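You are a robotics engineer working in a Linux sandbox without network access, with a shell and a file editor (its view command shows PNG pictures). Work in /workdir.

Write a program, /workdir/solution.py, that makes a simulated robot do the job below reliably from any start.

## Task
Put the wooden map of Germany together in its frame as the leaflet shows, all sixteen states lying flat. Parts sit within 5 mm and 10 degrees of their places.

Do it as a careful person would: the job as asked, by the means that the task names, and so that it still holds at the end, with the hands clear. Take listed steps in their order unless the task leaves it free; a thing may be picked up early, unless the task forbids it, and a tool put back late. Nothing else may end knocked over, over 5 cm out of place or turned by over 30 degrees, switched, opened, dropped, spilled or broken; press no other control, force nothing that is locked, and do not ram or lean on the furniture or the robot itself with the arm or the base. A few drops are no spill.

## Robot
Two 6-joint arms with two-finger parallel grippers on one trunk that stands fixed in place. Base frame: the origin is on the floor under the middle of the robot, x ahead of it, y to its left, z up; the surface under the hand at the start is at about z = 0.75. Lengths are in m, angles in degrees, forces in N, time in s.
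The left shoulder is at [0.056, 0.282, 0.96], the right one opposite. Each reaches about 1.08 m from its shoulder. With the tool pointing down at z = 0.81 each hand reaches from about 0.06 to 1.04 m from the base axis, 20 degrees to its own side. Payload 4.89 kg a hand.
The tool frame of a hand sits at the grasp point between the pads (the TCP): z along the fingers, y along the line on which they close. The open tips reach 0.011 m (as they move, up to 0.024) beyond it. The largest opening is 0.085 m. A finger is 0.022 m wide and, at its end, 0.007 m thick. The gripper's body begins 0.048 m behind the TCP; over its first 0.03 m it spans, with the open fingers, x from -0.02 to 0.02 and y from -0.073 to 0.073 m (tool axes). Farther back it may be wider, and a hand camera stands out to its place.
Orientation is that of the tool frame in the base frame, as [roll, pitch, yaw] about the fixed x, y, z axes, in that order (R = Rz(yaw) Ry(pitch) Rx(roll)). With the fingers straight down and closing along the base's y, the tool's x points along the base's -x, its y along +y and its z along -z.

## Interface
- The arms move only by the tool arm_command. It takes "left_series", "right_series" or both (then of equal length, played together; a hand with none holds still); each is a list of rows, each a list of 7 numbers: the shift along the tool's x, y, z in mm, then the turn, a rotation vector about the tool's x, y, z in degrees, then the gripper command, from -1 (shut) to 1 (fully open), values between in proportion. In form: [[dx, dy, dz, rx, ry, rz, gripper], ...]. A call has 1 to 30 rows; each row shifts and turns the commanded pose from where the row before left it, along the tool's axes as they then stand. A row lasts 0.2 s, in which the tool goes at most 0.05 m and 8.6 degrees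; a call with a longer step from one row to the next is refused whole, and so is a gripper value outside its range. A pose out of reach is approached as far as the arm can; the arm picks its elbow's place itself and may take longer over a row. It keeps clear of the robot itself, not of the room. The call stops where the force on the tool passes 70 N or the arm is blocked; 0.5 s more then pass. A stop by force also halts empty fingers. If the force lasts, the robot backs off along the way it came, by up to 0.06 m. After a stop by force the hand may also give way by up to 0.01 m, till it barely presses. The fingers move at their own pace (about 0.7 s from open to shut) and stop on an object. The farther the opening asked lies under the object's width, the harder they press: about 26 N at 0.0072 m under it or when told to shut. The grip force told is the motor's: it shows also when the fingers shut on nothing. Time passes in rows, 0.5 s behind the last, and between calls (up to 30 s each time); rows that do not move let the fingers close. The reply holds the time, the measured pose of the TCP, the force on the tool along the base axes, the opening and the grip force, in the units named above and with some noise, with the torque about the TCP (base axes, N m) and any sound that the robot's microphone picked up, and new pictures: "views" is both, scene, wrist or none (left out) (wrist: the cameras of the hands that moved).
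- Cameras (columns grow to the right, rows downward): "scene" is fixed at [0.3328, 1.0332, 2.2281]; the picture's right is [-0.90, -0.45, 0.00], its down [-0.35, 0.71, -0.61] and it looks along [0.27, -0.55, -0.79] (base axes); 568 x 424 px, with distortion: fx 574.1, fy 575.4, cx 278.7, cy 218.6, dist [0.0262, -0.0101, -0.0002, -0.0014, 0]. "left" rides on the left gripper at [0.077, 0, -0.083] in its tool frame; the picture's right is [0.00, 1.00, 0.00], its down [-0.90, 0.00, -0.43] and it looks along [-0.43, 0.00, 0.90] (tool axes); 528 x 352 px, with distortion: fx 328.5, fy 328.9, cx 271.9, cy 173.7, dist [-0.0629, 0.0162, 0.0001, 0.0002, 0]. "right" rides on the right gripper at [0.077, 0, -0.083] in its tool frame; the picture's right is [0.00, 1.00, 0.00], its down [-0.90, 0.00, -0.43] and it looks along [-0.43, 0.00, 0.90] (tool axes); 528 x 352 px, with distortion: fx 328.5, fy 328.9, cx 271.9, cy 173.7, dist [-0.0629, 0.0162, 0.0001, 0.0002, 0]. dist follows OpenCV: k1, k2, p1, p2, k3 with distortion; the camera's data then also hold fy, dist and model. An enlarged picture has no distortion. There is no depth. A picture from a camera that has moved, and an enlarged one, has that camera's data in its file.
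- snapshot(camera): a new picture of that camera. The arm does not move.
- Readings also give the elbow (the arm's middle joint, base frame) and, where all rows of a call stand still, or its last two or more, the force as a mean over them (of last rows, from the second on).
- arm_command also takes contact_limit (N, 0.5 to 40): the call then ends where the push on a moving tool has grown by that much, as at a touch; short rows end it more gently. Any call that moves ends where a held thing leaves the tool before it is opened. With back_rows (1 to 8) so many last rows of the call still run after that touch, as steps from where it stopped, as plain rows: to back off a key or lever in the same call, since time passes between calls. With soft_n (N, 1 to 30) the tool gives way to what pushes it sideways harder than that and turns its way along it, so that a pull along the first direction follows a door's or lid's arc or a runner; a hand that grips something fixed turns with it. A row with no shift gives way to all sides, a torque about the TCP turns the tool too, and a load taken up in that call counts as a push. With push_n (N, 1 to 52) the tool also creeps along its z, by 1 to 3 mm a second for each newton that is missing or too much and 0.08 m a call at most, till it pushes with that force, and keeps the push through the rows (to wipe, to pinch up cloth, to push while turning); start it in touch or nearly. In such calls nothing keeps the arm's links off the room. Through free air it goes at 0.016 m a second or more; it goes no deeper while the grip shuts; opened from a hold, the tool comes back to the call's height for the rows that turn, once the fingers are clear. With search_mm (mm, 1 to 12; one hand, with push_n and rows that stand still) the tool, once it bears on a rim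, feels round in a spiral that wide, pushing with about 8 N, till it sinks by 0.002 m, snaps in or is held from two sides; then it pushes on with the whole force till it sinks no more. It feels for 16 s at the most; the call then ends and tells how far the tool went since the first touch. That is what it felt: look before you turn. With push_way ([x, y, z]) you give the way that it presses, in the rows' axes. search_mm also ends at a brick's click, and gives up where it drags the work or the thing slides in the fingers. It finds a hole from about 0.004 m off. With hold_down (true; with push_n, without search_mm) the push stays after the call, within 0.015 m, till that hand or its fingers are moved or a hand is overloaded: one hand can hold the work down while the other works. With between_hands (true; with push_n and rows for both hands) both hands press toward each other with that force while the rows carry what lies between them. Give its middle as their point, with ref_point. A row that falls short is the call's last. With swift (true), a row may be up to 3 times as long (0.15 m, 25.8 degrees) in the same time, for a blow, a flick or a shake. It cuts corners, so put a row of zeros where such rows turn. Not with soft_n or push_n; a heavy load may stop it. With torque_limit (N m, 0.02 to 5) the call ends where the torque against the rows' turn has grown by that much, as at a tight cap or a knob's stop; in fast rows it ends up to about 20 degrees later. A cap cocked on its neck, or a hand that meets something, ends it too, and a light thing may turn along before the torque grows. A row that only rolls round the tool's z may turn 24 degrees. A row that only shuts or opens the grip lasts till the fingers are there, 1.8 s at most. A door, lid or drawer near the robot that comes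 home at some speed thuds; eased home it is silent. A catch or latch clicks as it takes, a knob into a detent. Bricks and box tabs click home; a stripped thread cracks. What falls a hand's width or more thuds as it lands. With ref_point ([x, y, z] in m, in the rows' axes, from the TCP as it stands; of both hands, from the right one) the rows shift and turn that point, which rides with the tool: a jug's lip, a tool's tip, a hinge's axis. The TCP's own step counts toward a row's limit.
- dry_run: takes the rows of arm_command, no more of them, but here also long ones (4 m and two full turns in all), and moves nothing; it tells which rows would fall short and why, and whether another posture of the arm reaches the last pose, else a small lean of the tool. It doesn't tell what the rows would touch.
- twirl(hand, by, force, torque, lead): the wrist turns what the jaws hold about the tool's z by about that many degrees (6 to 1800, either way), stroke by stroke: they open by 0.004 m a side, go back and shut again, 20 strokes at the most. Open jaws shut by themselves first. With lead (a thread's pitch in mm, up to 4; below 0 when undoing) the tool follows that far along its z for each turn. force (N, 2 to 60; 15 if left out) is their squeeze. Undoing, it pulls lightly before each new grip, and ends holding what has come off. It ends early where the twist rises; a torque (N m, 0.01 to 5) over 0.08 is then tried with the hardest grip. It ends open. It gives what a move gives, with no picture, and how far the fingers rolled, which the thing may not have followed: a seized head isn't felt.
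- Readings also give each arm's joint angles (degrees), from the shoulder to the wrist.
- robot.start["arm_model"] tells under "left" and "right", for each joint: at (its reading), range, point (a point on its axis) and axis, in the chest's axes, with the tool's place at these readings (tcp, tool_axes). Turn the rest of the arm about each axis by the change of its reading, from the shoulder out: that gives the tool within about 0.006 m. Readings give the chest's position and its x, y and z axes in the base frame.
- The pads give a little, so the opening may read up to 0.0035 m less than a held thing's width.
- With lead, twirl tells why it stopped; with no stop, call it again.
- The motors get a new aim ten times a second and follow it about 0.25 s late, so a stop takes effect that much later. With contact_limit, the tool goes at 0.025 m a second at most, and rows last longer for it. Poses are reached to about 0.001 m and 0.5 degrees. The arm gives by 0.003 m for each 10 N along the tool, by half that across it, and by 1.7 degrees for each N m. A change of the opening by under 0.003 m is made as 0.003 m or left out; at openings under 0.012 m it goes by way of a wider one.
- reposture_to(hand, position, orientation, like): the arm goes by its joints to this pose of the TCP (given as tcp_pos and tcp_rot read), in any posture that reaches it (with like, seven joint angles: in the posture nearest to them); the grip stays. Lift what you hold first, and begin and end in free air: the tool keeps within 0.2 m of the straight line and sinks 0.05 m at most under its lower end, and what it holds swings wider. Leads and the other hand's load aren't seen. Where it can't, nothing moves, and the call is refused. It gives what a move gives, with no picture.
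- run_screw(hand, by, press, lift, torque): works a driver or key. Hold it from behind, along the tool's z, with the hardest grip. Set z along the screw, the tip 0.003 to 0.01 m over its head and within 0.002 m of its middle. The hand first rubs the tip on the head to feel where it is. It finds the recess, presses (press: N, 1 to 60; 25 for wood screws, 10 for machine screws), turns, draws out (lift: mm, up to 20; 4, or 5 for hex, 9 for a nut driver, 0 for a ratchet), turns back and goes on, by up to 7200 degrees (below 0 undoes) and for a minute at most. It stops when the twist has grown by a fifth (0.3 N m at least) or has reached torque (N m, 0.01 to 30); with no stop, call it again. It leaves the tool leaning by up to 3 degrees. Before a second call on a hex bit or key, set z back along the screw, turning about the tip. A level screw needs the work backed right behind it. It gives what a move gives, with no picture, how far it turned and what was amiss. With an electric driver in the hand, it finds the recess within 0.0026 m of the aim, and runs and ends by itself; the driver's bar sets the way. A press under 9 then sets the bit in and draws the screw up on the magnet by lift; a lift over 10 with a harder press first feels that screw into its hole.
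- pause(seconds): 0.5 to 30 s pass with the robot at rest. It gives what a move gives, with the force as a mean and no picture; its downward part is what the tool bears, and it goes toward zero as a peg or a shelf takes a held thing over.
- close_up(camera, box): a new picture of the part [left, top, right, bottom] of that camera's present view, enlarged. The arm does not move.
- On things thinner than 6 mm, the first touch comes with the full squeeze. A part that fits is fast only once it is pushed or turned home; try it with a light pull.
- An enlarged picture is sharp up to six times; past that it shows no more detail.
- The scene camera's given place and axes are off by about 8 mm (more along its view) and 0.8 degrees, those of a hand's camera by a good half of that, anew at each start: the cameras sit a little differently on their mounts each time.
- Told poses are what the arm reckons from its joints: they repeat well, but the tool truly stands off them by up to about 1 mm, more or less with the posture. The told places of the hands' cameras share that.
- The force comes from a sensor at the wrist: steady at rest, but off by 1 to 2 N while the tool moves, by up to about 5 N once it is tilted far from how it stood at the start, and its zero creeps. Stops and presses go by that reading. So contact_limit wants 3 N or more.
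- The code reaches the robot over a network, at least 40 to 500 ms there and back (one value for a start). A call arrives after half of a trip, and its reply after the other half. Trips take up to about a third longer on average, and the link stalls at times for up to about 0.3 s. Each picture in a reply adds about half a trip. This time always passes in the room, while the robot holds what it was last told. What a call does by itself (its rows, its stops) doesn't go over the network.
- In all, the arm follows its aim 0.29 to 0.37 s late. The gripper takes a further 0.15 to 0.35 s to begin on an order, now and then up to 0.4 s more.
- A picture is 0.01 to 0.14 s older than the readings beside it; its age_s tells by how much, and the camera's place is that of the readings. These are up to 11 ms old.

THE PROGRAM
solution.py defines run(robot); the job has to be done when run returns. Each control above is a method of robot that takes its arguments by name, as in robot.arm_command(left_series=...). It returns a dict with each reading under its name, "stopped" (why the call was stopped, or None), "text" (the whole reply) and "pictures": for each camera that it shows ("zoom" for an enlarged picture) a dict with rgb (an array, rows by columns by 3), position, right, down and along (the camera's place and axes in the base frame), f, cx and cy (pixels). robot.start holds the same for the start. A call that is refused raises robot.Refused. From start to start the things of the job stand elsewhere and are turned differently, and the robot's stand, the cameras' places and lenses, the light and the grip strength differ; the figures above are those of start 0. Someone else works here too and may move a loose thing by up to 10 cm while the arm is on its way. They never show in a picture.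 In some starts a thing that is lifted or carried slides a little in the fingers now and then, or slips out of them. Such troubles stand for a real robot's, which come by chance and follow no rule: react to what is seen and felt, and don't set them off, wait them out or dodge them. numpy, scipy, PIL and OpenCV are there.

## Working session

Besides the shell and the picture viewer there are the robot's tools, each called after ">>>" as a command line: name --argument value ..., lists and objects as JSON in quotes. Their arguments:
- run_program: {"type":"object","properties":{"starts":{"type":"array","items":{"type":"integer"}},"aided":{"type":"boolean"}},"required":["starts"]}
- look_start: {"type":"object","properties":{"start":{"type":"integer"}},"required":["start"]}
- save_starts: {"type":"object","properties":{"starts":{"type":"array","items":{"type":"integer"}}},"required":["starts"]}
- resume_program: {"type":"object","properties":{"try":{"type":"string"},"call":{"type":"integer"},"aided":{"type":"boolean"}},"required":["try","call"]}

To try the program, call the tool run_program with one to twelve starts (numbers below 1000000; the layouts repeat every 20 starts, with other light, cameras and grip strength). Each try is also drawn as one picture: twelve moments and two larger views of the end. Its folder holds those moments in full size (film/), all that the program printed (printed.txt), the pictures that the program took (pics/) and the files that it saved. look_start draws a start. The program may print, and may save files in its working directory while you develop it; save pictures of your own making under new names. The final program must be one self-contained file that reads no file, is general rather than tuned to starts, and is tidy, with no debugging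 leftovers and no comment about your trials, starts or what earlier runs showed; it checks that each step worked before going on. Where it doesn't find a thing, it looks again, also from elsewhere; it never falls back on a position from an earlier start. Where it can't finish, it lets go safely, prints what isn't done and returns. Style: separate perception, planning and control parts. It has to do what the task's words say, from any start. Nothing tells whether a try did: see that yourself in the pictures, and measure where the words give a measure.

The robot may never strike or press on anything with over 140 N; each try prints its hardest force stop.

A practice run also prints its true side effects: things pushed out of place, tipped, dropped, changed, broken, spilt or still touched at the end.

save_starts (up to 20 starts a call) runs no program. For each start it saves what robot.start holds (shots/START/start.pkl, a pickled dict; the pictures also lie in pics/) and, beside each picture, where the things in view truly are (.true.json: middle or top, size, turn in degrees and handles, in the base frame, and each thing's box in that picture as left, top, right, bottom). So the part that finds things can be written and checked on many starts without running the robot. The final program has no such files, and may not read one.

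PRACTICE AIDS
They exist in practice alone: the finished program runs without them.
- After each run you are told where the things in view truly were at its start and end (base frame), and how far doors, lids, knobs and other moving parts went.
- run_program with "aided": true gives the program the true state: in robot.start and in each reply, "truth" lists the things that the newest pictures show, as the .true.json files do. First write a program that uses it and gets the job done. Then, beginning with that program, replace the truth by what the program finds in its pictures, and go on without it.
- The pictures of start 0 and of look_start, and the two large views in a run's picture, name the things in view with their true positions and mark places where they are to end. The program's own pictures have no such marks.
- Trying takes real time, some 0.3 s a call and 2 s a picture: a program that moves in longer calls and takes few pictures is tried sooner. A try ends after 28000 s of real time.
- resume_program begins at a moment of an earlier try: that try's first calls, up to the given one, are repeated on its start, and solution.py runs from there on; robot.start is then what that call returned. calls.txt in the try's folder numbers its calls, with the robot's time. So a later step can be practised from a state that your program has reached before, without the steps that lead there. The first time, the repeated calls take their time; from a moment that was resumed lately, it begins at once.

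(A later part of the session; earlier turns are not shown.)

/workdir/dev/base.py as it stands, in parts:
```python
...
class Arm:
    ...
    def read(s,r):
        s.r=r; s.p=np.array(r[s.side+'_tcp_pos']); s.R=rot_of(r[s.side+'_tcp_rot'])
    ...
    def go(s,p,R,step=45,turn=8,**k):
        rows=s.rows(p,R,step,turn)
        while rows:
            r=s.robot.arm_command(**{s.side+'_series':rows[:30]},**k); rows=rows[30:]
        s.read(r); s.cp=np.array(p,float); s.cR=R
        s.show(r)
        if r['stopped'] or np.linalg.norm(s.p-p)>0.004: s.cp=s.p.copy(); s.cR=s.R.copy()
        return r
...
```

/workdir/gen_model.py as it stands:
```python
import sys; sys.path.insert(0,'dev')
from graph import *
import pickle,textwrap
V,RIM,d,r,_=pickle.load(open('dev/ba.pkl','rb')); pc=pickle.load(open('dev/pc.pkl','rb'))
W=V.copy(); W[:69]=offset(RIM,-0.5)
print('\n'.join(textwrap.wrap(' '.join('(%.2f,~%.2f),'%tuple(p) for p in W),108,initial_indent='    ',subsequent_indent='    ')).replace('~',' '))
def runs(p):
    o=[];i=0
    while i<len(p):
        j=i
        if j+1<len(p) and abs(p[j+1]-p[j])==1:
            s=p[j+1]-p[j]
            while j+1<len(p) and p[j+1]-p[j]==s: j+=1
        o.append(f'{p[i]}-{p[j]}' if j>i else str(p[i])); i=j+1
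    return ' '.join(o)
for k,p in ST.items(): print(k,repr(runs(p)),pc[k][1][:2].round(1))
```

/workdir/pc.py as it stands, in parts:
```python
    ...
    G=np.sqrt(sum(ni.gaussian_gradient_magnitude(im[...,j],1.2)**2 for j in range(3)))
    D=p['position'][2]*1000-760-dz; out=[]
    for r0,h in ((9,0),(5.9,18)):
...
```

```bash
cd /workdir; mkdir -p parts; python3 gen_model.py | grep '^    (' > /tmp/corners.txt; cat > parts/1_model.py <<'E'
"""Puts the wooden map of Germany together in its frame, in the order of the leaflet.

The hand cameras are calibrated on the frame's engraved borders. Each part is found by its outline and
colour, taken by its knob, measured in the fingers against the frame and its neighbours, lowered in
small steps with an eye on the force, and checked once it is let go.

Sections: geometry, the puzzle, perception, planning, control, the job.
Lengths are in mm and poses are 4 x 4 matrices in the robot's base frame, unless said otherwise.
"""
from dataclasses import dataclass
from itertools import product

import cv2
import numpy as np
from scipy import ndimage
from scipy.optimize import least_squares, minimize
from scipy.spatial.transform import Rotation

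# ======================================================================================================
# Geometry
# ======================================================================================================

inv = np.linalg.inv
norm = np.linalg.norm


def pose_of(position=(0, 0, 0), turn=(0, 0, 0)):
    """A pose from a position and a rotation vector in degrees."""
    pose = np.eye(4)
    pose[:3, :3] = Rotation.from_rotvec(np.array(turn, float), degrees=True).as_matrix()
    pose[:3, 3] = position
    return pose


def flat_pose(x=0.0, y=0.0, z=0.0, yaw=0.0):
    return pose_of((x, y, z), (0, 0, yaw))


def step_of(pose):
    """The six numbers of a pose: its position and its rotation vector in degrees."""
    return np.r_[pose[:3, 3], Rotation.from_matrix(pose[:3, :3]).as_rotvec(degrees=True)]


def stepped(pose, step):
    """The pose after a step along and about its own axes."""
    return pose @ pose_of(step[:3], step[3:])


def shifted(pose, shift):
    return pose_of(shift) @ pose


def raised(pose, height):
    return shifted(pose, (0, 0, height))


def transform(pose, points):
    return np.asarray(points, float) @ pose[:3, :3].T + pose[:3, 3]


def yaw_of(pose):
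    return np.degrees(np.arctan2(pose[1, 0], pose[0, 0]))


def lean_of(pose):
    """The angle between the pose's z axis and the z axis that it is told in."""
    return np.degrees(np.arccos(np.clip(pose[2, 2], -1, 1)))


def wrap(angle):
    return (angle + 180) % 360 - 180


def at_height(points, z):
    return np.c_[points, np.full(len(points), z, float)]


def circle(radius, count, centre=(0, 0)):
    """A regular polygon, clockwise."""
    angles = -2 * np.pi * np.arange(count) / count
    return np.asarray(centre) + radius * np.c_[np.cos(angles), np.sin(angles)]


def grown(polygon, distance):
    """A clockwise polygon with all its sides moved outward."""
    sides = np.roll(polygon, -1, axis=0) - polygon
    normals = np.c_[-sides[:, 1], sides[:, 0]] / norm(sides, axis=1)[:, None]
    before = np.roll(normals, 1, axis=0)
    return polygon + distance * (normals + before) / (1 + (normals * before).sum(axis=1))[:, None]


def sides_of(polygon):
    return list(zip(polygon, np.roll(polygon, -1, axis=0)))


def dotted(segments, spacing, margin=1.0):
    """Points along line segments, off their ends, and the normals to their left."""
    points, normals = [], []
    for start, end in segments:
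        length = norm(end - start)
        along = (end - start) / length
        free = max(length - 2 * margin, 0)
        count = max(1, round(free / spacing))
        for offset in (length - free) / 2 + free * (np.arange(count) + 0.5) / count:
            points.append(start + offset * along)
            normals.append((-along[1], along[0]))
    return np.array(points), np.array(normals)


def depth_in(polygon, points):
    """How far each point lies inside a polygon; negative outside."""
    contour = np.float32(polygon).reshape(-1, 1, 2)
    return np.array([cv2.pointPolygonTest(contour, (float(x), float(y)), True) for x, y in points])


def box_corners(*ranges):
    return np.array(list(product(*ranges)), float)


# ======================================================================================================
# The puzzle
#
# Map coordinates: the origin is the middle of the frame's top face, x east, y north. A part's own
# coordinates have the same axes, with the origin in its underside, beneath the knob.
# ======================================================================================================

TABLE_HEIGHT = 750.0
FRAME_SIZE = (260.0, 330.0, 13.0)
RECESS_DEPTH = 5.0
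PLATE_THICKNESS = 6.0
PART_HEIGHT = 24.0
KNOB_RADIUS = 6.0
PEG_RADIUS = 9.0
HOLE_RADIUS = 10.0
HALF_GAP = 0.5

# Corners of the borders; the first OUTER_CORNERS of them run clockwise round the country.
OUTER_CORNERS = 69
CORNERS = np.array([
@CORNERS@
])

# The border of each state as runs of corners, the place of its knob, and the colour of its paint.
STATES = {
    "Schleswig-Holstein": ("0-5 71-70 135 69 65-68", (-22.8, 130.0), (45, 85, 150)),
    "Mecklenburg": ("5-15 75-72 70-71", (57.0, 109.7), (190, 155, 45)),
    "Brandenburg": ("15-19 83-76 72-75", (86.2, 29.7), (160, 50, 45)),
    "Saxony": ("19-25 125-127 85-84 80-83", (68.2, -3.3), (35, 110, 110)),
    "Bavaria": ("25-36 132-128 116-119 122-125", (23.5, -78.7), (100, 145, 190)),
    "Baden-Wuerttemberg": ("36-42 114-113 115-116 128-132", (-33.9, -91.1), (195, 185, 160)),
    "Rhineland-Palatinate": ("42-43 134-133 46-49 109-106 110-114", (-82.5, -38.1), (115, 70, 50)),
    "Saarland": ("43-46 133-134", (-87.4, -68.1), (105, 105, 108)),
    "North Rhine-Westphalia": ("49-55 103-96 104-109", (-69.9, 19.6), (190, 100, 45)),
    "Lower Saxony": ("55-65 69 135 70 72 76 93-90 94-103", (-12.0, 55.5), (60, 115, 65)),
    "Saxony-Anhalt": ("76-80 84-93", (30.9, 27.7), (105, 70, 145)),
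    "Thuringia": ("90-85 127-122 119-121 94", (8.6, -8.7), (190, 120, 140)),
    "Hesse": ("96-94 121-115 113-110 106-104", (-32.8, -11.5), (180, 150, 110)),
}
# The city states are round pegs: the corner at the middle of each one's hole, and its colour.
CITIES = {
    "Berlin": (137, (195, 195, 198)),
    "Bremen": (136, (35, 35, 38)),
    "Hamburg": (135, (135, 35, 35)),
}
FRAME_COLOUR = (150, 110, 75)
KNOB_COLOUR = (180, 145, 110)

# The leaflet's steps after the frame: the north, the south, the cities.
LEAFLET_STEPS = (
    ("North Rhine-Westphalia", "Saxony-Anhalt", "Brandenburg", "Lower Saxony", "Mecklenburg",
     "Schleswig-Holstein"),
    ("Bavaria", "Baden-Wuerttemberg", "Saarland", "Rhineland-Palatinate", "Hesse", "Thuringia", "Saxony"),
    ("Berlin", "Bremen", "Hamburg"),
)

LINE, BRINK, FOOT, KNOB = range(4)  # an engraved line; a wall's upper edge; its lower edge; a knob's top


@dataclass
class Shape:
    """What a camera can see of a rigid thing, in the thing's own coordinates."""
    name: str
    outline: np.ndarray   # of its top face, clockwise
    holes: list
    top: float            # height of the top face
    colour: np.ndarray
    points: np.ndarray    # dots on its edges
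    outward: np.ndarray   # for each dot, the way off the face
    kind: np.ndarray
    wall: np.ndarray      # for each dot, the way to the other edge of its wall, along z
    home: np.ndarray = None   # a part's place in map coordinates
    is_peg: bool = False

    @property
    def radius(self):
        return norm(self.outline, axis=1).max()

    @property
    def is_small(self):
        return self.radius < 20


def edge_arrays(groups):
    """Joins groups (points, normals, z, kind, wall) into the last four arrays of a Shape."""
    return (np.vstack([at_height(points, z) for points, _, z, _, _ in groups]),
            np.vstack([at_height(normals, 0) for _, normals, _, _, _ in groups]),
            np.concatenate([np.full(len(points), kind) for points, _, _, kind, _ in groups]),
            np.concatenate([np.full(len(points), wall, float) for points, _, _, _, wall in groups]))


def border_of(state):
    corners = []
    for span in STATES[state][0].split():
        first, _, last = span.partition("-")
        first, last = int(first), int(last or first)
        corners += range(first, last + 1) if last >= first else range(first, last - 1, -1)
    return corners


def city_holes():
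    return [circle(HOLE_RADIUS, 12, CORNERS[corner]) for corner, _ in CITIES.values()]


def round_edge(radius, count):
    return circle(radius, count), circle(1.0, count)


def state_shape(name):
    _, knob, colour = STATES[name]
    outline = grown(CORNERS[border_of(name)], -HALF_GAP) - knob
    holes = [hole - knob for hole in city_holes() if depth_in(outline, hole - knob).max() > 0]
    spacing = 0.7 if norm(outline, axis=1).max() < 20 else 1.3
    points, normals = dotted(sides_of(outline), spacing)
    for hole in holes:
        kept = depth_in(hole, points) < -1
        hole_points, hole_normals = dotted(sides_of(hole[::-1]), spacing)
        cut = depth_in(outline, hole_points) > 1
        points = np.vstack([points[kept], hole_points[cut]])
        normals = np.vstack([normals[kept], hole_normals[cut]])
    edges = edge_arrays([(points, normals, PLATE_THICKNESS, BRINK, -PLATE_THICKNESS),
                         (*round_edge(KNOB_RADIUS - 0.3, 32), PART_HEIGHT - 0.7, KNOB, -15)])
    return Shape(name, outline, holes, PLATE_THICKNESS, np.array(colour, float), *edges,
                 home=flat_pose(*knob, -RECESS_DEPTH))


def peg_shape(name):
    corner, colour = CITIES[name]
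    edges = edge_arrays([(*round_edge(PEG_RADIUS, 72), PLATE_THICKNESS, BRINK, -PLATE_THICKNESS),
                         (*round_edge(PEG_RADIUS, 72), 0, FOOT, PLATE_THICKNESS),
                         (*round_edge(KNOB_RADIUS - 0.2, 48), PART_HEIGHT - 0.3, KNOB, -15)])
    return Shape(name, circle(PEG_RADIUS, 24), [], PLATE_THICKNESS, np.array(colour, float), *edges,
                 home=flat_pose(*CORNERS[corner], -RECESS_DEPTH), is_peg=True)


def frame_shape():
    width, length, height = FRAME_SIZE
    outline = np.array([(-1, 1), (1, 1), (1, -1), (-1, -1)]) * (width / 2, length / 2)
    recess = grown(CORNERS[:OUTER_CORNERS], HALF_GAP)
    sides = {side for state in STATES for side in sides_of(border_of(state))}
    shared = [(CORNERS[a], CORNERS[b]) for a, b in sorted(sides) if a < b and (b, a) in sides]
    lines, normals = dotted(shared, 2.0, margin=1.5)
    kept = depth_in(recess, lines) > 6
    for hole in city_holes():
        kept &= depth_in(hole, lines) < -1.5
    rings = dotted([side for hole in city_holes() for side in sides_of(hole)], 2.0)
    line_height = 0.2 - RECESS_DEPTH
    edges = edge_arrays([(lines[kept], normals[kept], line_height, LINE, 0),
                         (*rings, line_height, LINE, 0),
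                         (*dotted(sides_of(recess[::-1]), 1.6), 0, BRINK, -RECESS_DEPTH),
                         (*dotted(sides_of(outline), 3.0, margin=3), 0, BRINK, -height)])
    return Shape("frame", outline, [recess], 0.0, np.array(FRAME_COLOUR, float), *edges)


FRAME = frame_shape()
PARTS = {name: state_shape(name) if name in STATES else peg_shape(name)
         for step in LEAFLET_STEPS for name in step}

# The gripper in its tool frame, with the fingers nearly shut.
FINGER_TIP = 24.7
FINGER_HALF_WIDTH = 11.0
FINGER_THICKNESS = 7.0
POINTING_DOWN = pose_of(turn=(0, 180, 0))
E
python3 - <<'E'
s=open('/workdir/parts/1_model.py').read().replace('@CORNERS@\n',open('/tmp/corners.txt').read()); open('/workdir/parts/1_model.py','w').write(s)
E
cat > parts/2_perception.py <<'E'


# ======================================================================================================
# Perception
# ======================================================================================================

def camera_pose(picture):
    """The camera's pose as the robot tells it."""
    axes = np.column_stack([picture["right"], picture["down"], picture["along"]])
    pose = pose_of(np.array(picture["position"]) * 1000)
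    pose[:3, :3] = Rotation.from_matrix(axes).as_matrix()
    return pose


def finger_blocks(opening):
    """Boxes in the tool frame that enclose the fingers."""
    blocks = []
    for side in (-1, 1):
        for half_width, inner, outer, back, front in ((11.5, -0.5, 8, -15, 25.5), (12, 5, 15, -25, 15),
                                                      (15, -1, 26, -50, -8), (19, 10, 48, -50, -22)):
            blocks.append(box_corners((-half_width, half_width),
                                      (side * (opening / 2 + inner), side * (opening / 2 + outer)),
                                      (back, front)))
    return blocks


def knob_block(bottom=PLATE_THICKNESS):
    ring = circle(KNOB_RADIUS + 0.3, 12)
    return np.vstack([at_height(ring, bottom), at_height(ring, PART_HEIGHT)])


class View:
    """An undistorted picture from a hand's camera, with the camera's calibrated pose."""

    def __init__(self, picture, correction, tool, opening):
        self.rgb = np.float32(picture["rgb"])
        self.told_pose = camera_pose(picture)
        self.pose = self.told_pose @ correction
        self.tool = tool
        self.focal = picture["f"]
        self.centre = np.array([picture["cx"], picture["cy"]]) - 0.5
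        self.fingers = self.blank()
        for block in finger_blocks(opening):
            self.paint_hull(self.fingers, transform(tool, block))

    def blank(self):
        return np.zeros(self.rgb.shape[:2], np.uint8)

    def project(self, points):
        local = transform(inv(self.pose), points)
        return local[..., :2] / np.maximum(local[..., 2:], 1) * self.focal + self.centre

    def pixels_per_mm(self, point):
        return self.focal / max(transform(inv(self.pose), point)[2], 30)

    def paint_hull(self, mask, points):
        pixels = np.clip(self.project(points), -2e4, 2e4)
        cv2.fillConvexPoly(mask, cv2.convexHull(np.int32(np.round(pixels))), 1)

    def paint_plate(self, mask, shape, pose):
        for z in np.linspace(0, shape.top, 4):
            layer = self.blank()
            for polygon, value in [(shape.outline, 1)] + [(hole, 0) for hole in shape.holes]:
                pixels = np.clip(self.project(transform(pose, at_height(polygon, z))), -2e4, 2e4)
                cv2.fillPoly(layer, [np.int32(np.round(pixels))], value)
            mask |= layer

    def sample(self, pixels):
        """The colours at a two-dimensional array of pixel places."""
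        return cv2.remap(self.rgb, np.float32(pixels), None, cv2.INTER_LINEAR, borderMode=cv2.BORDER_REPLICATE)

    def shows(self, pixels, covered, margin=0):
        """Which pixels lie in the picture and off the covered area."""
        size = np.array(covered.shape[::-1])
        inside = ((pixels >= margin) & (pixels <= size - 1 - margin)).all(axis=-1)
        whole = np.clip(np.round(pixels), 0, size - 1).astype(int)
        return inside & (covered[whole[..., 1], whole[..., 0]] == 0)


# ---- Fitting shapes to the edges in a picture ----------------------------------------------------------

class Body:
    """A shape at a supposed pose, with how far that may be off along and about its axes (mm, degrees)."""

    def __init__(self, shape, pose, slack, parent=None, held=False):
        self.shape = shape
        self.supposed = pose       # relative to the parent, if there is one
        self.local = pose
        self.slack = np.array(slack, float)
        self.parent = parent
        self.held = held
        self.swell = 0.0           # blur and glow move all edges in or out by a fraction of a pixel
        self.seen = 0              # the number of its edge dots in view
        self.support = 0.0         # the share of those that lie on an edge in the picture

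    @property
    def pose(self):
        return self.parent.pose @ self.local if self.parent else self.local

    def agrees(self, support=0.6, seen=25):
        return self.seen >= seen and self.support >= support


def widened(mask, pixels):
    size = 2 * int(round(pixels)) + 1
    return cv2.dilate(mask, cv2.getStructuringElement(cv2.MORPH_ELLIPSE, (size, size)))


class Cover:
    """What hides what: the fingers hide all, a held part all else, knobs the plates, plates the lines."""

    def __init__(self, view, bodies):
        held, knobs, plates = view.blank(), view.blank(), view.blank()
        for body in bodies:
            if body.shape is not FRAME:
                view.paint_hull(knobs, transform(body.pose, knob_block()))
                view.paint_plate(held if body.held else plates, body.shape, body.pose)
        self.view = view
        self.of_knobs = widened(view.fingers, 3)
        self.of_held_knob = self.of_knobs
        self.of_plates = self.of_knobs | widened(knobs | held, 3)
        self.of_lines = self.of_plates | widened(plates, 4)

    def over(self, body, kind):
        if kind == LINE:
            return self.of_lines
        if kind == KNOB:
            return self.of_knobs
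        if body.held:
            knob = self.view.blank()
            self.view.paint_hull(knob, transform(body.pose, knob_block()))
            return self.of_knobs | widened(knob, 2)
        return self.of_plates


class EdgeMatch:
    """A body's visible edge dots, each paired with the best edge in the picture across it."""

    def __init__(self, view, body, cover, reach):
        shape, pose = body.shape, body.pose
        pixels = view.project(transform(pose, shape.points))
        tangents = np.cross(shape.outward, (0, 0, 1))
        along = view.project(transform(pose, shape.points + 0.1 * tangents)) - pixels
        along /= np.maximum(norm(along, axis=1), 1e-9)[:, None]
        across = np.c_[-along[:, 1], along[:, 0]]
        off_face = view.project(transform(pose, shape.points + 0.1 * shape.outward)) - pixels
        across *= np.sign((across * off_face).sum(axis=1))[:, None]
        wall_ends = shape.points + np.outer(shape.wall, (0, 0, 1))
        wall = ((view.project(transform(pose, wall_ends)) - pixels) * across).sum(axis=1)

        visible = np.zeros(len(pixels), bool)
        for kind in np.unique(shape.kind):
            chosen = shape.kind == kind
            visible[chosen] = view.shows(pixels[chosen], cover.over(body, kind), margin=4)
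        visible &= (shape.kind != FOOT) | (wall < -3)
        self.body, self.view = body, view
        self.points, self.kind = shape.points[visible], shape.kind[visible]
        self.across, self.wall = across[visible], wall[visible]
        self.scale = view.pixels_per_mm(transform(pose, self.points.mean(axis=0))) if visible.any() else 1.0
        self.reach = max(1.5, reach * self.scale)
        self.targets, self.weights = pixels[visible], np.zeros(visible.sum())
        if visible.any():
            self.search(along[visible])

    def search(self, along):
        """Moves each target to the likeliest edge: a dark line, or where the face's own colour ends."""
        extent = 2 * int(np.ceil(self.reach + 4))
        offsets = np.arange(-extent, extent + 1) / 2
        grid = self.targets[:, None] + offsets[None, :, None] * self.across[:, None]
        profiles = sum(self.view.sample(grid + side * along[:, None]) for side in (-1.2, 0, 1.2)) / 3
        smooth = ndimage.gaussian_filter1d(profiles, 1.5, axis=1)
        level = norm(smooth, axis=2).max(axis=1, keepdims=True) + 30
        slope = np.gradient(smooth, axis=1) * 2
        strength = norm(slope, axis=2) / level
        is_line = self.kind == LINE
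        curve = np.gradient(slope[is_line].sum(axis=2), axis=1) * 2
        strength[is_line] = np.maximum(curve, 0) / level[is_line] / np.sqrt(3)

        face = smooth[:, :4].mean(axis=1, keepdims=True)
        unlike_face = norm(np.roll(smooth, 5, axis=1) - face, axis=2) / (norm(face, axis=2) + 30)
        first = np.where((self.kind == BRINK)[:, None], 0.15 + np.exp(-(unlike_face / 0.15) ** 2), 1)
        peaks = ((strength >= np.roll(strength, 1, axis=1)) & (strength > np.roll(strength, -1, axis=1))
                 & (np.abs(offsets) <= self.reach) & (strength > 0.012))
        score = peaks * first * strength / (strength + 0.06) * np.exp(-0.7 * (offsets / self.reach) ** 2)

        rows, best = np.arange(len(score)), np.clip(score.argmax(axis=1), 1, len(offsets) - 2)
        before, peak, after = (strength[rows, best + k] for k in (-1, 0, 1))
        fraction = np.clip(0.5 * (before - after) / np.minimum(before - 2 * peak + after, -1e-9), -1, 1)
        self.targets = self.targets + (offsets[best] + fraction / 2)[:, None] * self.across
        self.weights = (score.max(axis=1) > 0) * (peak / (peak + 0.03)) ** 2
        self.weights *= np.where((self.wall > 0.2) & (self.wall < 2.5), 0.4, 1)
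        self.weights *= np.where(self.kind == KNOB, 0.4, 1)

    def misses(self):
        """How far, in pixels, each edge in the picture lies outside its dot."""
        pixels = self.view.project(transform(self.body.pose, self.points))
        return ((self.targets - pixels) * self.across).sum(axis=1) - self.body.swell * (self.kind != LINE)

    def slopes(self, pose):
        """How far each dot moves across its edge per step along and about the axes of a pose."""
        points = transform(self.body.pose, self.points)
        x, y, z = transform(inv(self.view.pose), points).T
        du, dv = self.across.T
        in_camera = np.c_[du, dv, -(du * x + dv * y) / z] * (self.view.focal / z)[:, None]
        pull = in_camera @ self.view.pose[:3, :3].T @ pose[:3, :3]
        return np.c_[pull, np.radians(np.cross(transform(inv(pose), points), pull))]

    def on_edge(self):
        return (self.weights > 0.03) & (np.abs(self.misses()) < max(0.8, 0.25 * self.scale))


def adjust(bodies, matches):
    """One robust Gauss-Newton step for the poses of all bodies."""
    edge_noise, swell_slack = 0.5, 0.25
    first = {id(body): 7 * index for index, body in enumerate(bodies)}
    normal, pull = np.zeros((7 * len(bodies),) * 2), np.zeros(7 * len(bodies))
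    for body in bodies:
        own = first[id(body)] + np.arange(7)
        off = np.r_[step_of(inv(body.supposed) @ body.local), body.swell]
        slack = np.r_[body.slack, swell_slack]
        stiffness = 1 / (slack ** 2 + off ** 2 / 6)
        normal[own, own] += stiffness
        pull[own] -= stiffness * off
    for match in matches:
        body, misses = match.body, match.misses()
        columns = list(first[id(body)] + np.arange(7))
        slopes = np.c_[match.slopes(body.pose), match.kind != LINE]
        if body.parent:
            columns += list(first[id(body.parent)] + np.arange(6))
            slopes = np.c_[slopes, match.slopes(body.parent.pose)]
        weights = match.weights / (1 + (misses / (match.reach / 3)) ** 2) ** 2 / edge_noise ** 2
        normal[np.ix_(columns, columns)] += slopes.T @ (slopes * weights[:, None])
        pull[columns] += slopes.T @ (weights * misses)
    steps = np.linalg.solve(normal, pull).reshape(-1, 7)
    for body, step in zip(bodies, steps):
        body.local = stepped(body.local, step[:6])
        body.swell += step[6]


def fit(views, bodies, reaches=(2.5, 1.5, 0.8, 0.4), others=()):
    """Moves the bodies onto the edges in the views, looking less far (mm) for edges in each round."""
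    for reach in reaches:
        covers = [Cover(view, [*bodies, *others]) for view in views]
        matches = [EdgeMatch(cover.view, body, cover, reach) for cover in covers for body in bodies]
        for _ in range(4):
            adjust(bodies, matches)
    for body in bodies:
        on_edge = np.concatenate([match.on_edge() for match in matches if match.body is body])
        body.seen, body.support = len(on_edge), on_edge.sum() / max(len(on_edge), 1)


# ---- Searching a picture for a shape -------------------------------------------------------------------

def colour_likeness(rgb, colour):
    """From 1 to 0: how well colours pass for a paint, under light of unknown strength and a slight cast."""
    ratio = np.log(rgb + 12) - np.log(colour + 12)
    brightness = ratio.mean(axis=-1)
    tint = norm(ratio - brightness[..., None], axis=-1)
    vividness = np.std(np.log(colour + 12))
    return np.exp(-(tint / (0.17 + 0.55 * vividness)) ** 2 - (brightness / 0.75) ** 2)


class Overhead:
    """A view redrawn as if seen from straight above, true to scale at one height."""
    DIRECTIONS = 8

    def __init__(self, view, low, high, z, cell):
        self.low, self.cell = low, cell
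        xs, ys = (np.arange(a, b, cell / 2) - cell / 4 for a, b in zip(low, high))
        fine = np.stack(np.broadcast_arrays(xs[None, :len(xs) // 2 * 2], ys[:len(ys) // 2 * 2, None], z), -1)
        pixels = view.project(fine)
        rgb = view.sample(pixels)
        self.rgb = cv2.resize(rgb, None, fx=0.5, fy=0.5, interpolation=cv2.INTER_AREA)
        self.shown = view.shows(pixels[::2, ::2], widened(view.fingers, 3), margin=1)
        self.edges = self.edge_maps(rgb)

    def edge_maps(self, fine_rgb):
        """For each direction of an edge's normal, from 0 to 1: how clearly such an edge passes by."""
        smooth = np.log(cv2.GaussianBlur(fine_rgb, (0, 0), 1.0) + 20)
        dx, dy = (cv2.Sobel(smooth, cv2.CV_32F, *order) / 4 for order in ((1, 0), (0, 1)))
        cosine, sine = (dx * dx - dy * dy).sum(axis=2), (2 * dx * dy).sum(axis=2)
        power = np.hypot(cosine, sine) + 1e-9
        strength = power / (power + 0.12 ** 2)
        maps = []
        for angle in 2 * np.pi * np.arange(self.DIRECTIONS) / self.DIRECTIONS:
            aligned = np.maximum((cosine * np.cos(angle) + sine * np.sin(angle)) / power, 0)
            spread = cv2.dilate(np.float32(strength * aligned ** 2), np.ones((3, 3), np.uint8))
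            coarse = cv2.resize(spread, None, fx=0.5, fy=0.5, interpolation=cv2.INTER_AREA)
            maps.append(np.where(self.shown, coarse, 0.25))
        return np.float32(maps)

    def likeness(self, colour):
        return np.float32(np.where(self.shown, colour_likeness(self.rgb, np.array(colour, float)), 0.3))

    def mean_around(self, values, radius):
        size = 2 * int(radius / self.cell) + 1
        return cv2.blur(values * self.shown, (size, size))

    def place_of(self, cells):
        rows, columns = np.divmod(cells, self.shown.shape[1])
        return self.low + np.c_[columns, rows] * self.cell

    def gather(self, maps, cells, offsets, layers=0):
        """For each cell, the mean of the maps at some offsets (mm) from it."""
        height, width = self.shown.shape
        columns, rows = np.round(offsets / self.cell).astype(int).T
        index = cells[:, None] + (layers * height * width + rows * width + columns)
        return maps.take(index, mode="wrap").mean(axis=1)

    def edge_score(self, cells, points, normals):
        angles = np.arctan2(normals[:, 1], normals[:, 0])
        layers = np.round(angles / np.pi * self.DIRECTIONS).astype(int) % self.DIRECTIONS
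        return self.gather(self.edges, cells, points, layers)


class Search:
    """Finds likely poses of shapes that lie flat, in one view, on a surface at about a known height."""

    def __init__(self, view, surface, cell=1.5, distance=480):
        height, width = view.fingers.shape
        rays = np.c_[(box_corners((0, width), (0, height)) - view.centre) / view.focal, np.ones(4)]
        rays = rays @ view.pose[:3, :3].T
        eye = view.pose[:3, 3]
        spread = rays[:, :2] * ((eye[2] - surface) / np.maximum(-rays[:, 2], 0.05))[:, None]
        spread = np.clip(spread, -distance, distance)
        low, high = eye[:2] + spread.min(axis=0) - 60, eye[:2] + spread.max(axis=0) + 60
        self.view, self.surface = view, surface
        self.plates = Overhead(view, low, high, surface + PLATE_THICKNESS, cell)
        self.knobs = Overhead(view, low, high, surface + PART_HEIGHT - 1, cell)

    def promising_cells(self, shape, paint):
        """Cells worth a closer look, and what the top of a knob at each of them counts."""
        plates, knobs = self.plates, self.knobs
        if shape is FRAME:
            promise = plates.mean_around(paint, 140)
            return np.flatnonzero(promise > 0.7 * promise.max()), 0
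        top = knobs.likeness(shape.colour if shape.is_peg else KNOB_COLOUR)
        if shape.is_small:
            cells = np.flatnonzero(knobs.mean_around(top, 4.5) > 0.2)
        else:
            cells = np.flatnonzero(plates.mean_around(paint, 16) > 0.2)
        knob_score = (knobs.edge_score(cells, *round_edge(KNOB_RADIUS, 16))
                      + knobs.gather(top, cells, circle(4.2, 8)))
        if shape.is_small:
            best = np.argsort(-knob_score)[:1500]
            return cells[best], 0.7 * knob_score[best]
        return cells, 0.15 * knob_score

    def poses(self, shape, allowed=None, count=3):
        """The likeliest poses, best first; allowed tells for an array of places which may be taken."""
        plates = self.plates
        paint = plates.likeness(shape.colour)
        cells, knob_score = self.promising_cells(shape, paint)
        knob_score = knob_score + np.zeros(len(cells))
        if allowed is not None:
            kept = allowed(plates.place_of(cells))
            cells, knob_score = cells[kept], knob_score[kept]
        if len(cells) == 0:
            return []
        dots = np.flatnonzero(shape.kind == BRINK)
        dots = dots[::max(1, len(dots) // (120 if shape is FRAME else 50))]
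        turns = 1 if shape.is_peg else int(2 * np.pi * shape.radius / (1.8 * plates.cell))
        best, best_yaw = np.full(len(cells), -1.0), np.zeros(len(cells))
        for yaw in np.arange(turns) * 360 / turns:
            turn = flat_pose(yaw=yaw)[:2, :2].T
            points, normals = shape.points[dots, :2] @ turn, shape.outward[dots, :2] @ turn
            score = (plates.edge_score(cells, points, normals)
                     + 0.6 * plates.gather(paint, cells, (points - 1.3 * plates.cell * normals)[::2])
                     - 0.3 * plates.gather(paint, cells, (points + 2.5 * plates.cell * normals)[::2]))
            best_yaw = np.where(score > best, yaw, best_yaw)
            best = np.maximum(score, best)
        best += knob_score

        places, found = plates.place_of(cells), []
        z = self.surface + PLATE_THICKNESS - shape.top
        while len(found) < count and best.max() > 0.55:
            top = best.argmax()
            found.append(flat_pose(*places[top], z, best_yaw[top]))
            best[norm(places - places[top], axis=1) < 5] = -1
        return found


def face_colour(view, body):
    """The colour that the view shows where the body's paint should be."""
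    shape = body.shape
    if shape.is_peg:
        points = np.vstack([at_height(circle(4.8, 24), PART_HEIGHT), at_height(circle(7.6, 24), shape.top)])
    else:
        points = (shape.points - 2.0 * shape.outward)[shape.kind == BRINK]
    pixels = view.project(transform(body.pose, points))
    pixels = pixels[view.shows(pixels, view.fingers)]
    return np.median(view.sample(pixels[None])[0], axis=0) if len(pixels) else np.zeros(3)


def knob_colour(view, body):
    pixels = view.project(transform(body.pose, at_height(circle(3.0, 12), PART_HEIGHT)))
    return np.median(view.sample(pixels[None])[0], axis=0)


def credibility(view, body):
    """From 0 to 1: how well the edges and colours in a view bear out a fitted part."""
    shape = body.shape
    colours = colour_likeness(face_colour(view, body), shape.colour)
    if shape.is_small and not shape.is_peg:
        colours = min(colours, colour_likeness(knob_colour(view, body), np.array(KNOB_COLOUR, float)))
    in_view = min(1.0, body.seen / (0.45 * len(shape.points)))
    return body.support * in_view * min(1.0, colours / 0.35)


LYING_SLACK = (5, 5, 2.5, 0.5, 0.5, 6)


def find_part(search, shape, allowed=None):
    """The part as it lies in a searched view and its credibility, or None and 0."""
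    best = None, 0.0
    for pose in search.poses(shape, allowed):
        body = Body(shape, pose, LYING_SLACK)
        fit([search.view], [body])
        best = max(best, (body, credibility(search.view, body)), key=lambda pair: pair[1])
        if best[1] > 0.85:
            break
    return best


def find_frame(view, parts_in_frame=()):
    """The frame, wherever it lies in the view, or None."""
    search = Search(view, TABLE_HEIGHT + FRAME_SIZE[2] - PLATE_THICKNESS, cell=4.0)
    for pose in search.poses(FRAME):
        frame = Body(FRAME, pose, (8, 8, 8, 1, 1, 2))
        covering = [Body(PARTS[name], PARTS[name].home, np.ones(6), parent=frame) for name in parts_in_frame]
        fit([view], [frame], reaches=(9, 7, 5, 3, 2, 1, 0.5), others=covering)
        if frame.agrees(seen=250):
            return frame
    return None


def calibrate(sightings, frame_guess):
    """The correction to a camera's told pose, and the frame's pose, that explain views of the frame.

    Each sighting is the camera's told pose and the frame's pose as seen from the camera.
    """
    level = flat_pose(*frame_guess[:2, 3], TABLE_HEIGHT + FRAME_SIZE[2], yaw_of(frame_guess))
    arm_error = np.array([0.5, 0.5, 0.5, 0.12, 0.12, 0.12])
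    slack = np.array([7, 7, 7, 1, 1, 1, 50, 50, 1.5, 0.1, 0.1, 10])

    def misses(x):
        correction, frame = stepped(np.eye(4), x[:6]), stepped(level, x[6:])
        each = [step_of(inv(told @ correction) @ frame @ inv(seen)) / arm_error for told, seen in sightings]
        return np.concatenate([*each, x / slack])

    x = least_squares(misses, np.zeros(12), loss="soft_l1", f_scale=2).x
    return stepped(np.eye(4), x[:6]), stepped(level, x[6:])
E
cat > dev/dbg.py <<'E'
import numpy as np,cv2,pickle,json,types,sys
def load(parts=('1_model','2_perception')):
    import glob
    src=''.join(open(f).read() for f in sorted(glob.glob('/workdir/parts/*.py')) if parts is None or f.split('/')[-1][:-3] in parts)
    m=types.ModuleType('S'); sys.modules['S']=m; open('/tmp/S.py','w').write(src); exec(compile(src,'/tmp/S.py','exec'),m.__dict__); return m
def overlay(S,view,bodies,up=2,others=()):
    o=cv2.resize(view.rgb.clip(0,255).astype('u1'),None,fx=up,fy=up,interpolation=cv2.INTER_CUBIC)
    cs,_=cv2.findContours(view.fingers,cv2.RETR_LIST,cv2.CHAIN_APPROX_SIMPLE); cv2.drawContours(o,[c*up for c in cs],-1,(255,0,255),1)
    cover=S.Cover(view,[*bodies,*others])
    for b in bodies:
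        m=S.EdgeMatch(view,b,cover,0.4); px=view.project(S.transform(b.pose,m.points)); ok=m.on_edge()
        for p,k in zip(px,ok):
            x,y=np.round((p+0.5)*up-0.5).astype(int); o[y:y+1+(not k),x:x+1+(not k)]=(0,255,0) if k else (255,0,0)
    return o
def mont(ims,cols,path):
    h=max(i.shape[0] for i in ims); w=max(i.shape[1] for i in ims)
    ims=[np.pad(i,((0,h-i.shape[0]),(0,w-i.shape[1]),(0,0))) for i in ims]
    while len(ims)%cols: ims.append(np.zeros_like(ims[0]))
    cv2.imwrite(path,np.vstack([np.hstack(ims[i:i+cols]) for i in range(0,len(ims),cols)])[:,:,::-1])
TN={'Bavaria':'bavaria piece','Lower Saxony':'lower saxony piece','North Rhine-Westphalia':'north rhine-westphalia piece','Baden-Wuerttemberg':'baden-wuerttemberg piece','Brandenburg':'brandenburg piece','Mecklenburg':'mecklenburg piece','Saxony-Anhalt':'saxony-anhalt piece','Hesse':'hesse piece','Rhineland-Palatinate':'rhineland-palatinate piece','Saxony':'saxony piece','Thuringia':'thuringia piece','Schleswig-Holstein':'schleswig-holstein piece','Saarland':'saarland piece','Hamburg':'hamburg peg','Bremen':'bremen peg'}
def true_pose(S,name,t):
    sh=S.PARTS[name]; c=(sh.outline.max(0)+sh.outline.min(0))/2
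    return S.flat_pose(t['centre'][0]*1000,t['centre'][1]*1000,t['foot_top_z'][0]*1000,t['yaw'])@S.flat_pose(-c[0],-c[1])
def start_view(S,s,side):
    d=pickle.load(open(f'/workdir/shots/{s}/start.pkl','rb')); p=dict(d['pictures'][side])
    K=np.array([[p['f'],0,p['cx']],[0,p['fy'],p['cy']],[0,0,1]]); K2=K.copy(); K2[1,1]=p['f']
    p['rgb']=cv2.undistort(p['rgb'],K,np.array(p['dist']),None,K2)
    tool=S.pose_of(np.array(d[side+'_tcp_pos'])*1000); tool[:3,:3]=S.Rotation.from_euler('xyz',d[side+'_tcp_rot'],degrees=True).as_matrix()
    v=S.View(p,np.eye(4),tool,85); v.fingers|=S.widened((p['rgb'].max(2)<30).astype('u1')*(np.arange(352)[:,None]>215).astype('u1'),1)*0
    T={}
    for c in('scene','left','right'):
        for t in json.load(open(f'/workdir/shots/{s}/pics/000_{c}.true.json'))['things']: T[t['name']]=t
    return v,T
E
cat > t1.py <<'E'
import sys,time; sys.path.insert(0,'dev')
from dbg import *
S=load(); ims=[]
for s in range(20):
    v,T=start_view(S,s,'left'); t=time.time(); f=S.find_frame(v); tf=T['map frame']
    print(s,round(time.time()-t,1),None if f is None else (f.seen,round(f.support,2),(f.pose[:3,3]-np.array(tf['centre'])*1000-[0,0,6]).round(1),round(S.yaw_of(f.pose)-tf['yaw'],1),round(f.swell,2)))
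    if f and len(ims)<4: ims.append(overlay(S,v,[f]))
mont(ims,2,'v/a.png')
E
python3 t1.py
```

```text
0 0.3 (540, np.float64(0.88), array([-2.6, -2. ,  3.5]), np.float64(0.3), np.float64(-0.09))
1 0.3 (970, np.float64(0.94), array([ 5.8,  0.3, -4.2]), np.float64(0.2), np.float64(-0.1))
2 0.4 (904, np.float64(0.85), array([ 1.9, -1.3, -0.6]), np.float64(-0.4), np.float64(-0.12))
3 0.3 (1107, np.float64(0.93), array([ -0.7, -10.2,   7.7]), np.float64(0.4), np.float64(-0.06))
4 0.3 (1091, np.float64(0.89), array([ 3.1, -5.1, -3.6]), np.float64(-0.4), np.float64(-0.06))
5 0.4 (1250, np.float64(0.92), array([-7.2,  4.6,  2.6]), np.float64(0.3), np.float64(-0.18))
6 0.3 (708, np.float64(0.94), array([-0.8, -0.2, -5.4]), np.float64(0.0), np.float64(-0.05))
7 0.3 (916, np.float64(0.92), array([-8.8, -4.9, -2. ]), np.float64(-0.7), np.float64(-0.16))
8 0.3 (1321, np.float64(0.88), array([-6. ,  8.9,  1.1]), np.float64(-0.4), np.float64(-0.19))
9 0.3 (983, np.float64(0.91), array([-4.6, -1.5,  4.8]), np.float64(-0.4), np.float64(-0.09))
10 0.3 (994, np.float64(0.87), array([-2.2, -0.9,  2.8]), np.float64(-0.7), np.float64(-0.1))
11 0.3 (609, np.float64(0.9), array([-3.6,  1. , -4. ]), np.float64(-0.8), np.float64(-0.02))
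12 0.4 (999, np.float64(0.85), array([ 2.9,  2. , -2.5]), np.float64(-0.1), np.float64(-0.15))
13 0.3 (1329, np.float64(0.97), array([-3.8, -1.5,  3.1]), np.float64(-0.6), np.float64(-0.16))
14 0.3 (1308, np.float64(0.91), array([ 4.8, -1.9, -8.4]), np.float64(-0.0), np.float64(-0.14))
15 0.3 (1252, np.float64(0.94), array([3.2, 2.2, 1.2]), np.float64(-0.8), np.float64(-0.1))
16 0.2 (1112, np.float64(0.96), array([-0.7,  2.8, -6.2]), np.float64(-0.4), np.float64(-0.14))
17 0.3 (1037, np.float64(0.87), array([-0.9, -0.3, -3.9]), np.float64(-0.5), np.float64(-0.06))
18 0.3 (1085, np.float64(0.99), array([ 2.9,  3.5, -2.3]), np.float64(0.5), np.float64(-0.1))
19 0.3 (829, np.float64(0.95), array([0.1, 2.9, 0.1]), np.float64(0.2), np.float64(-0.11))
```

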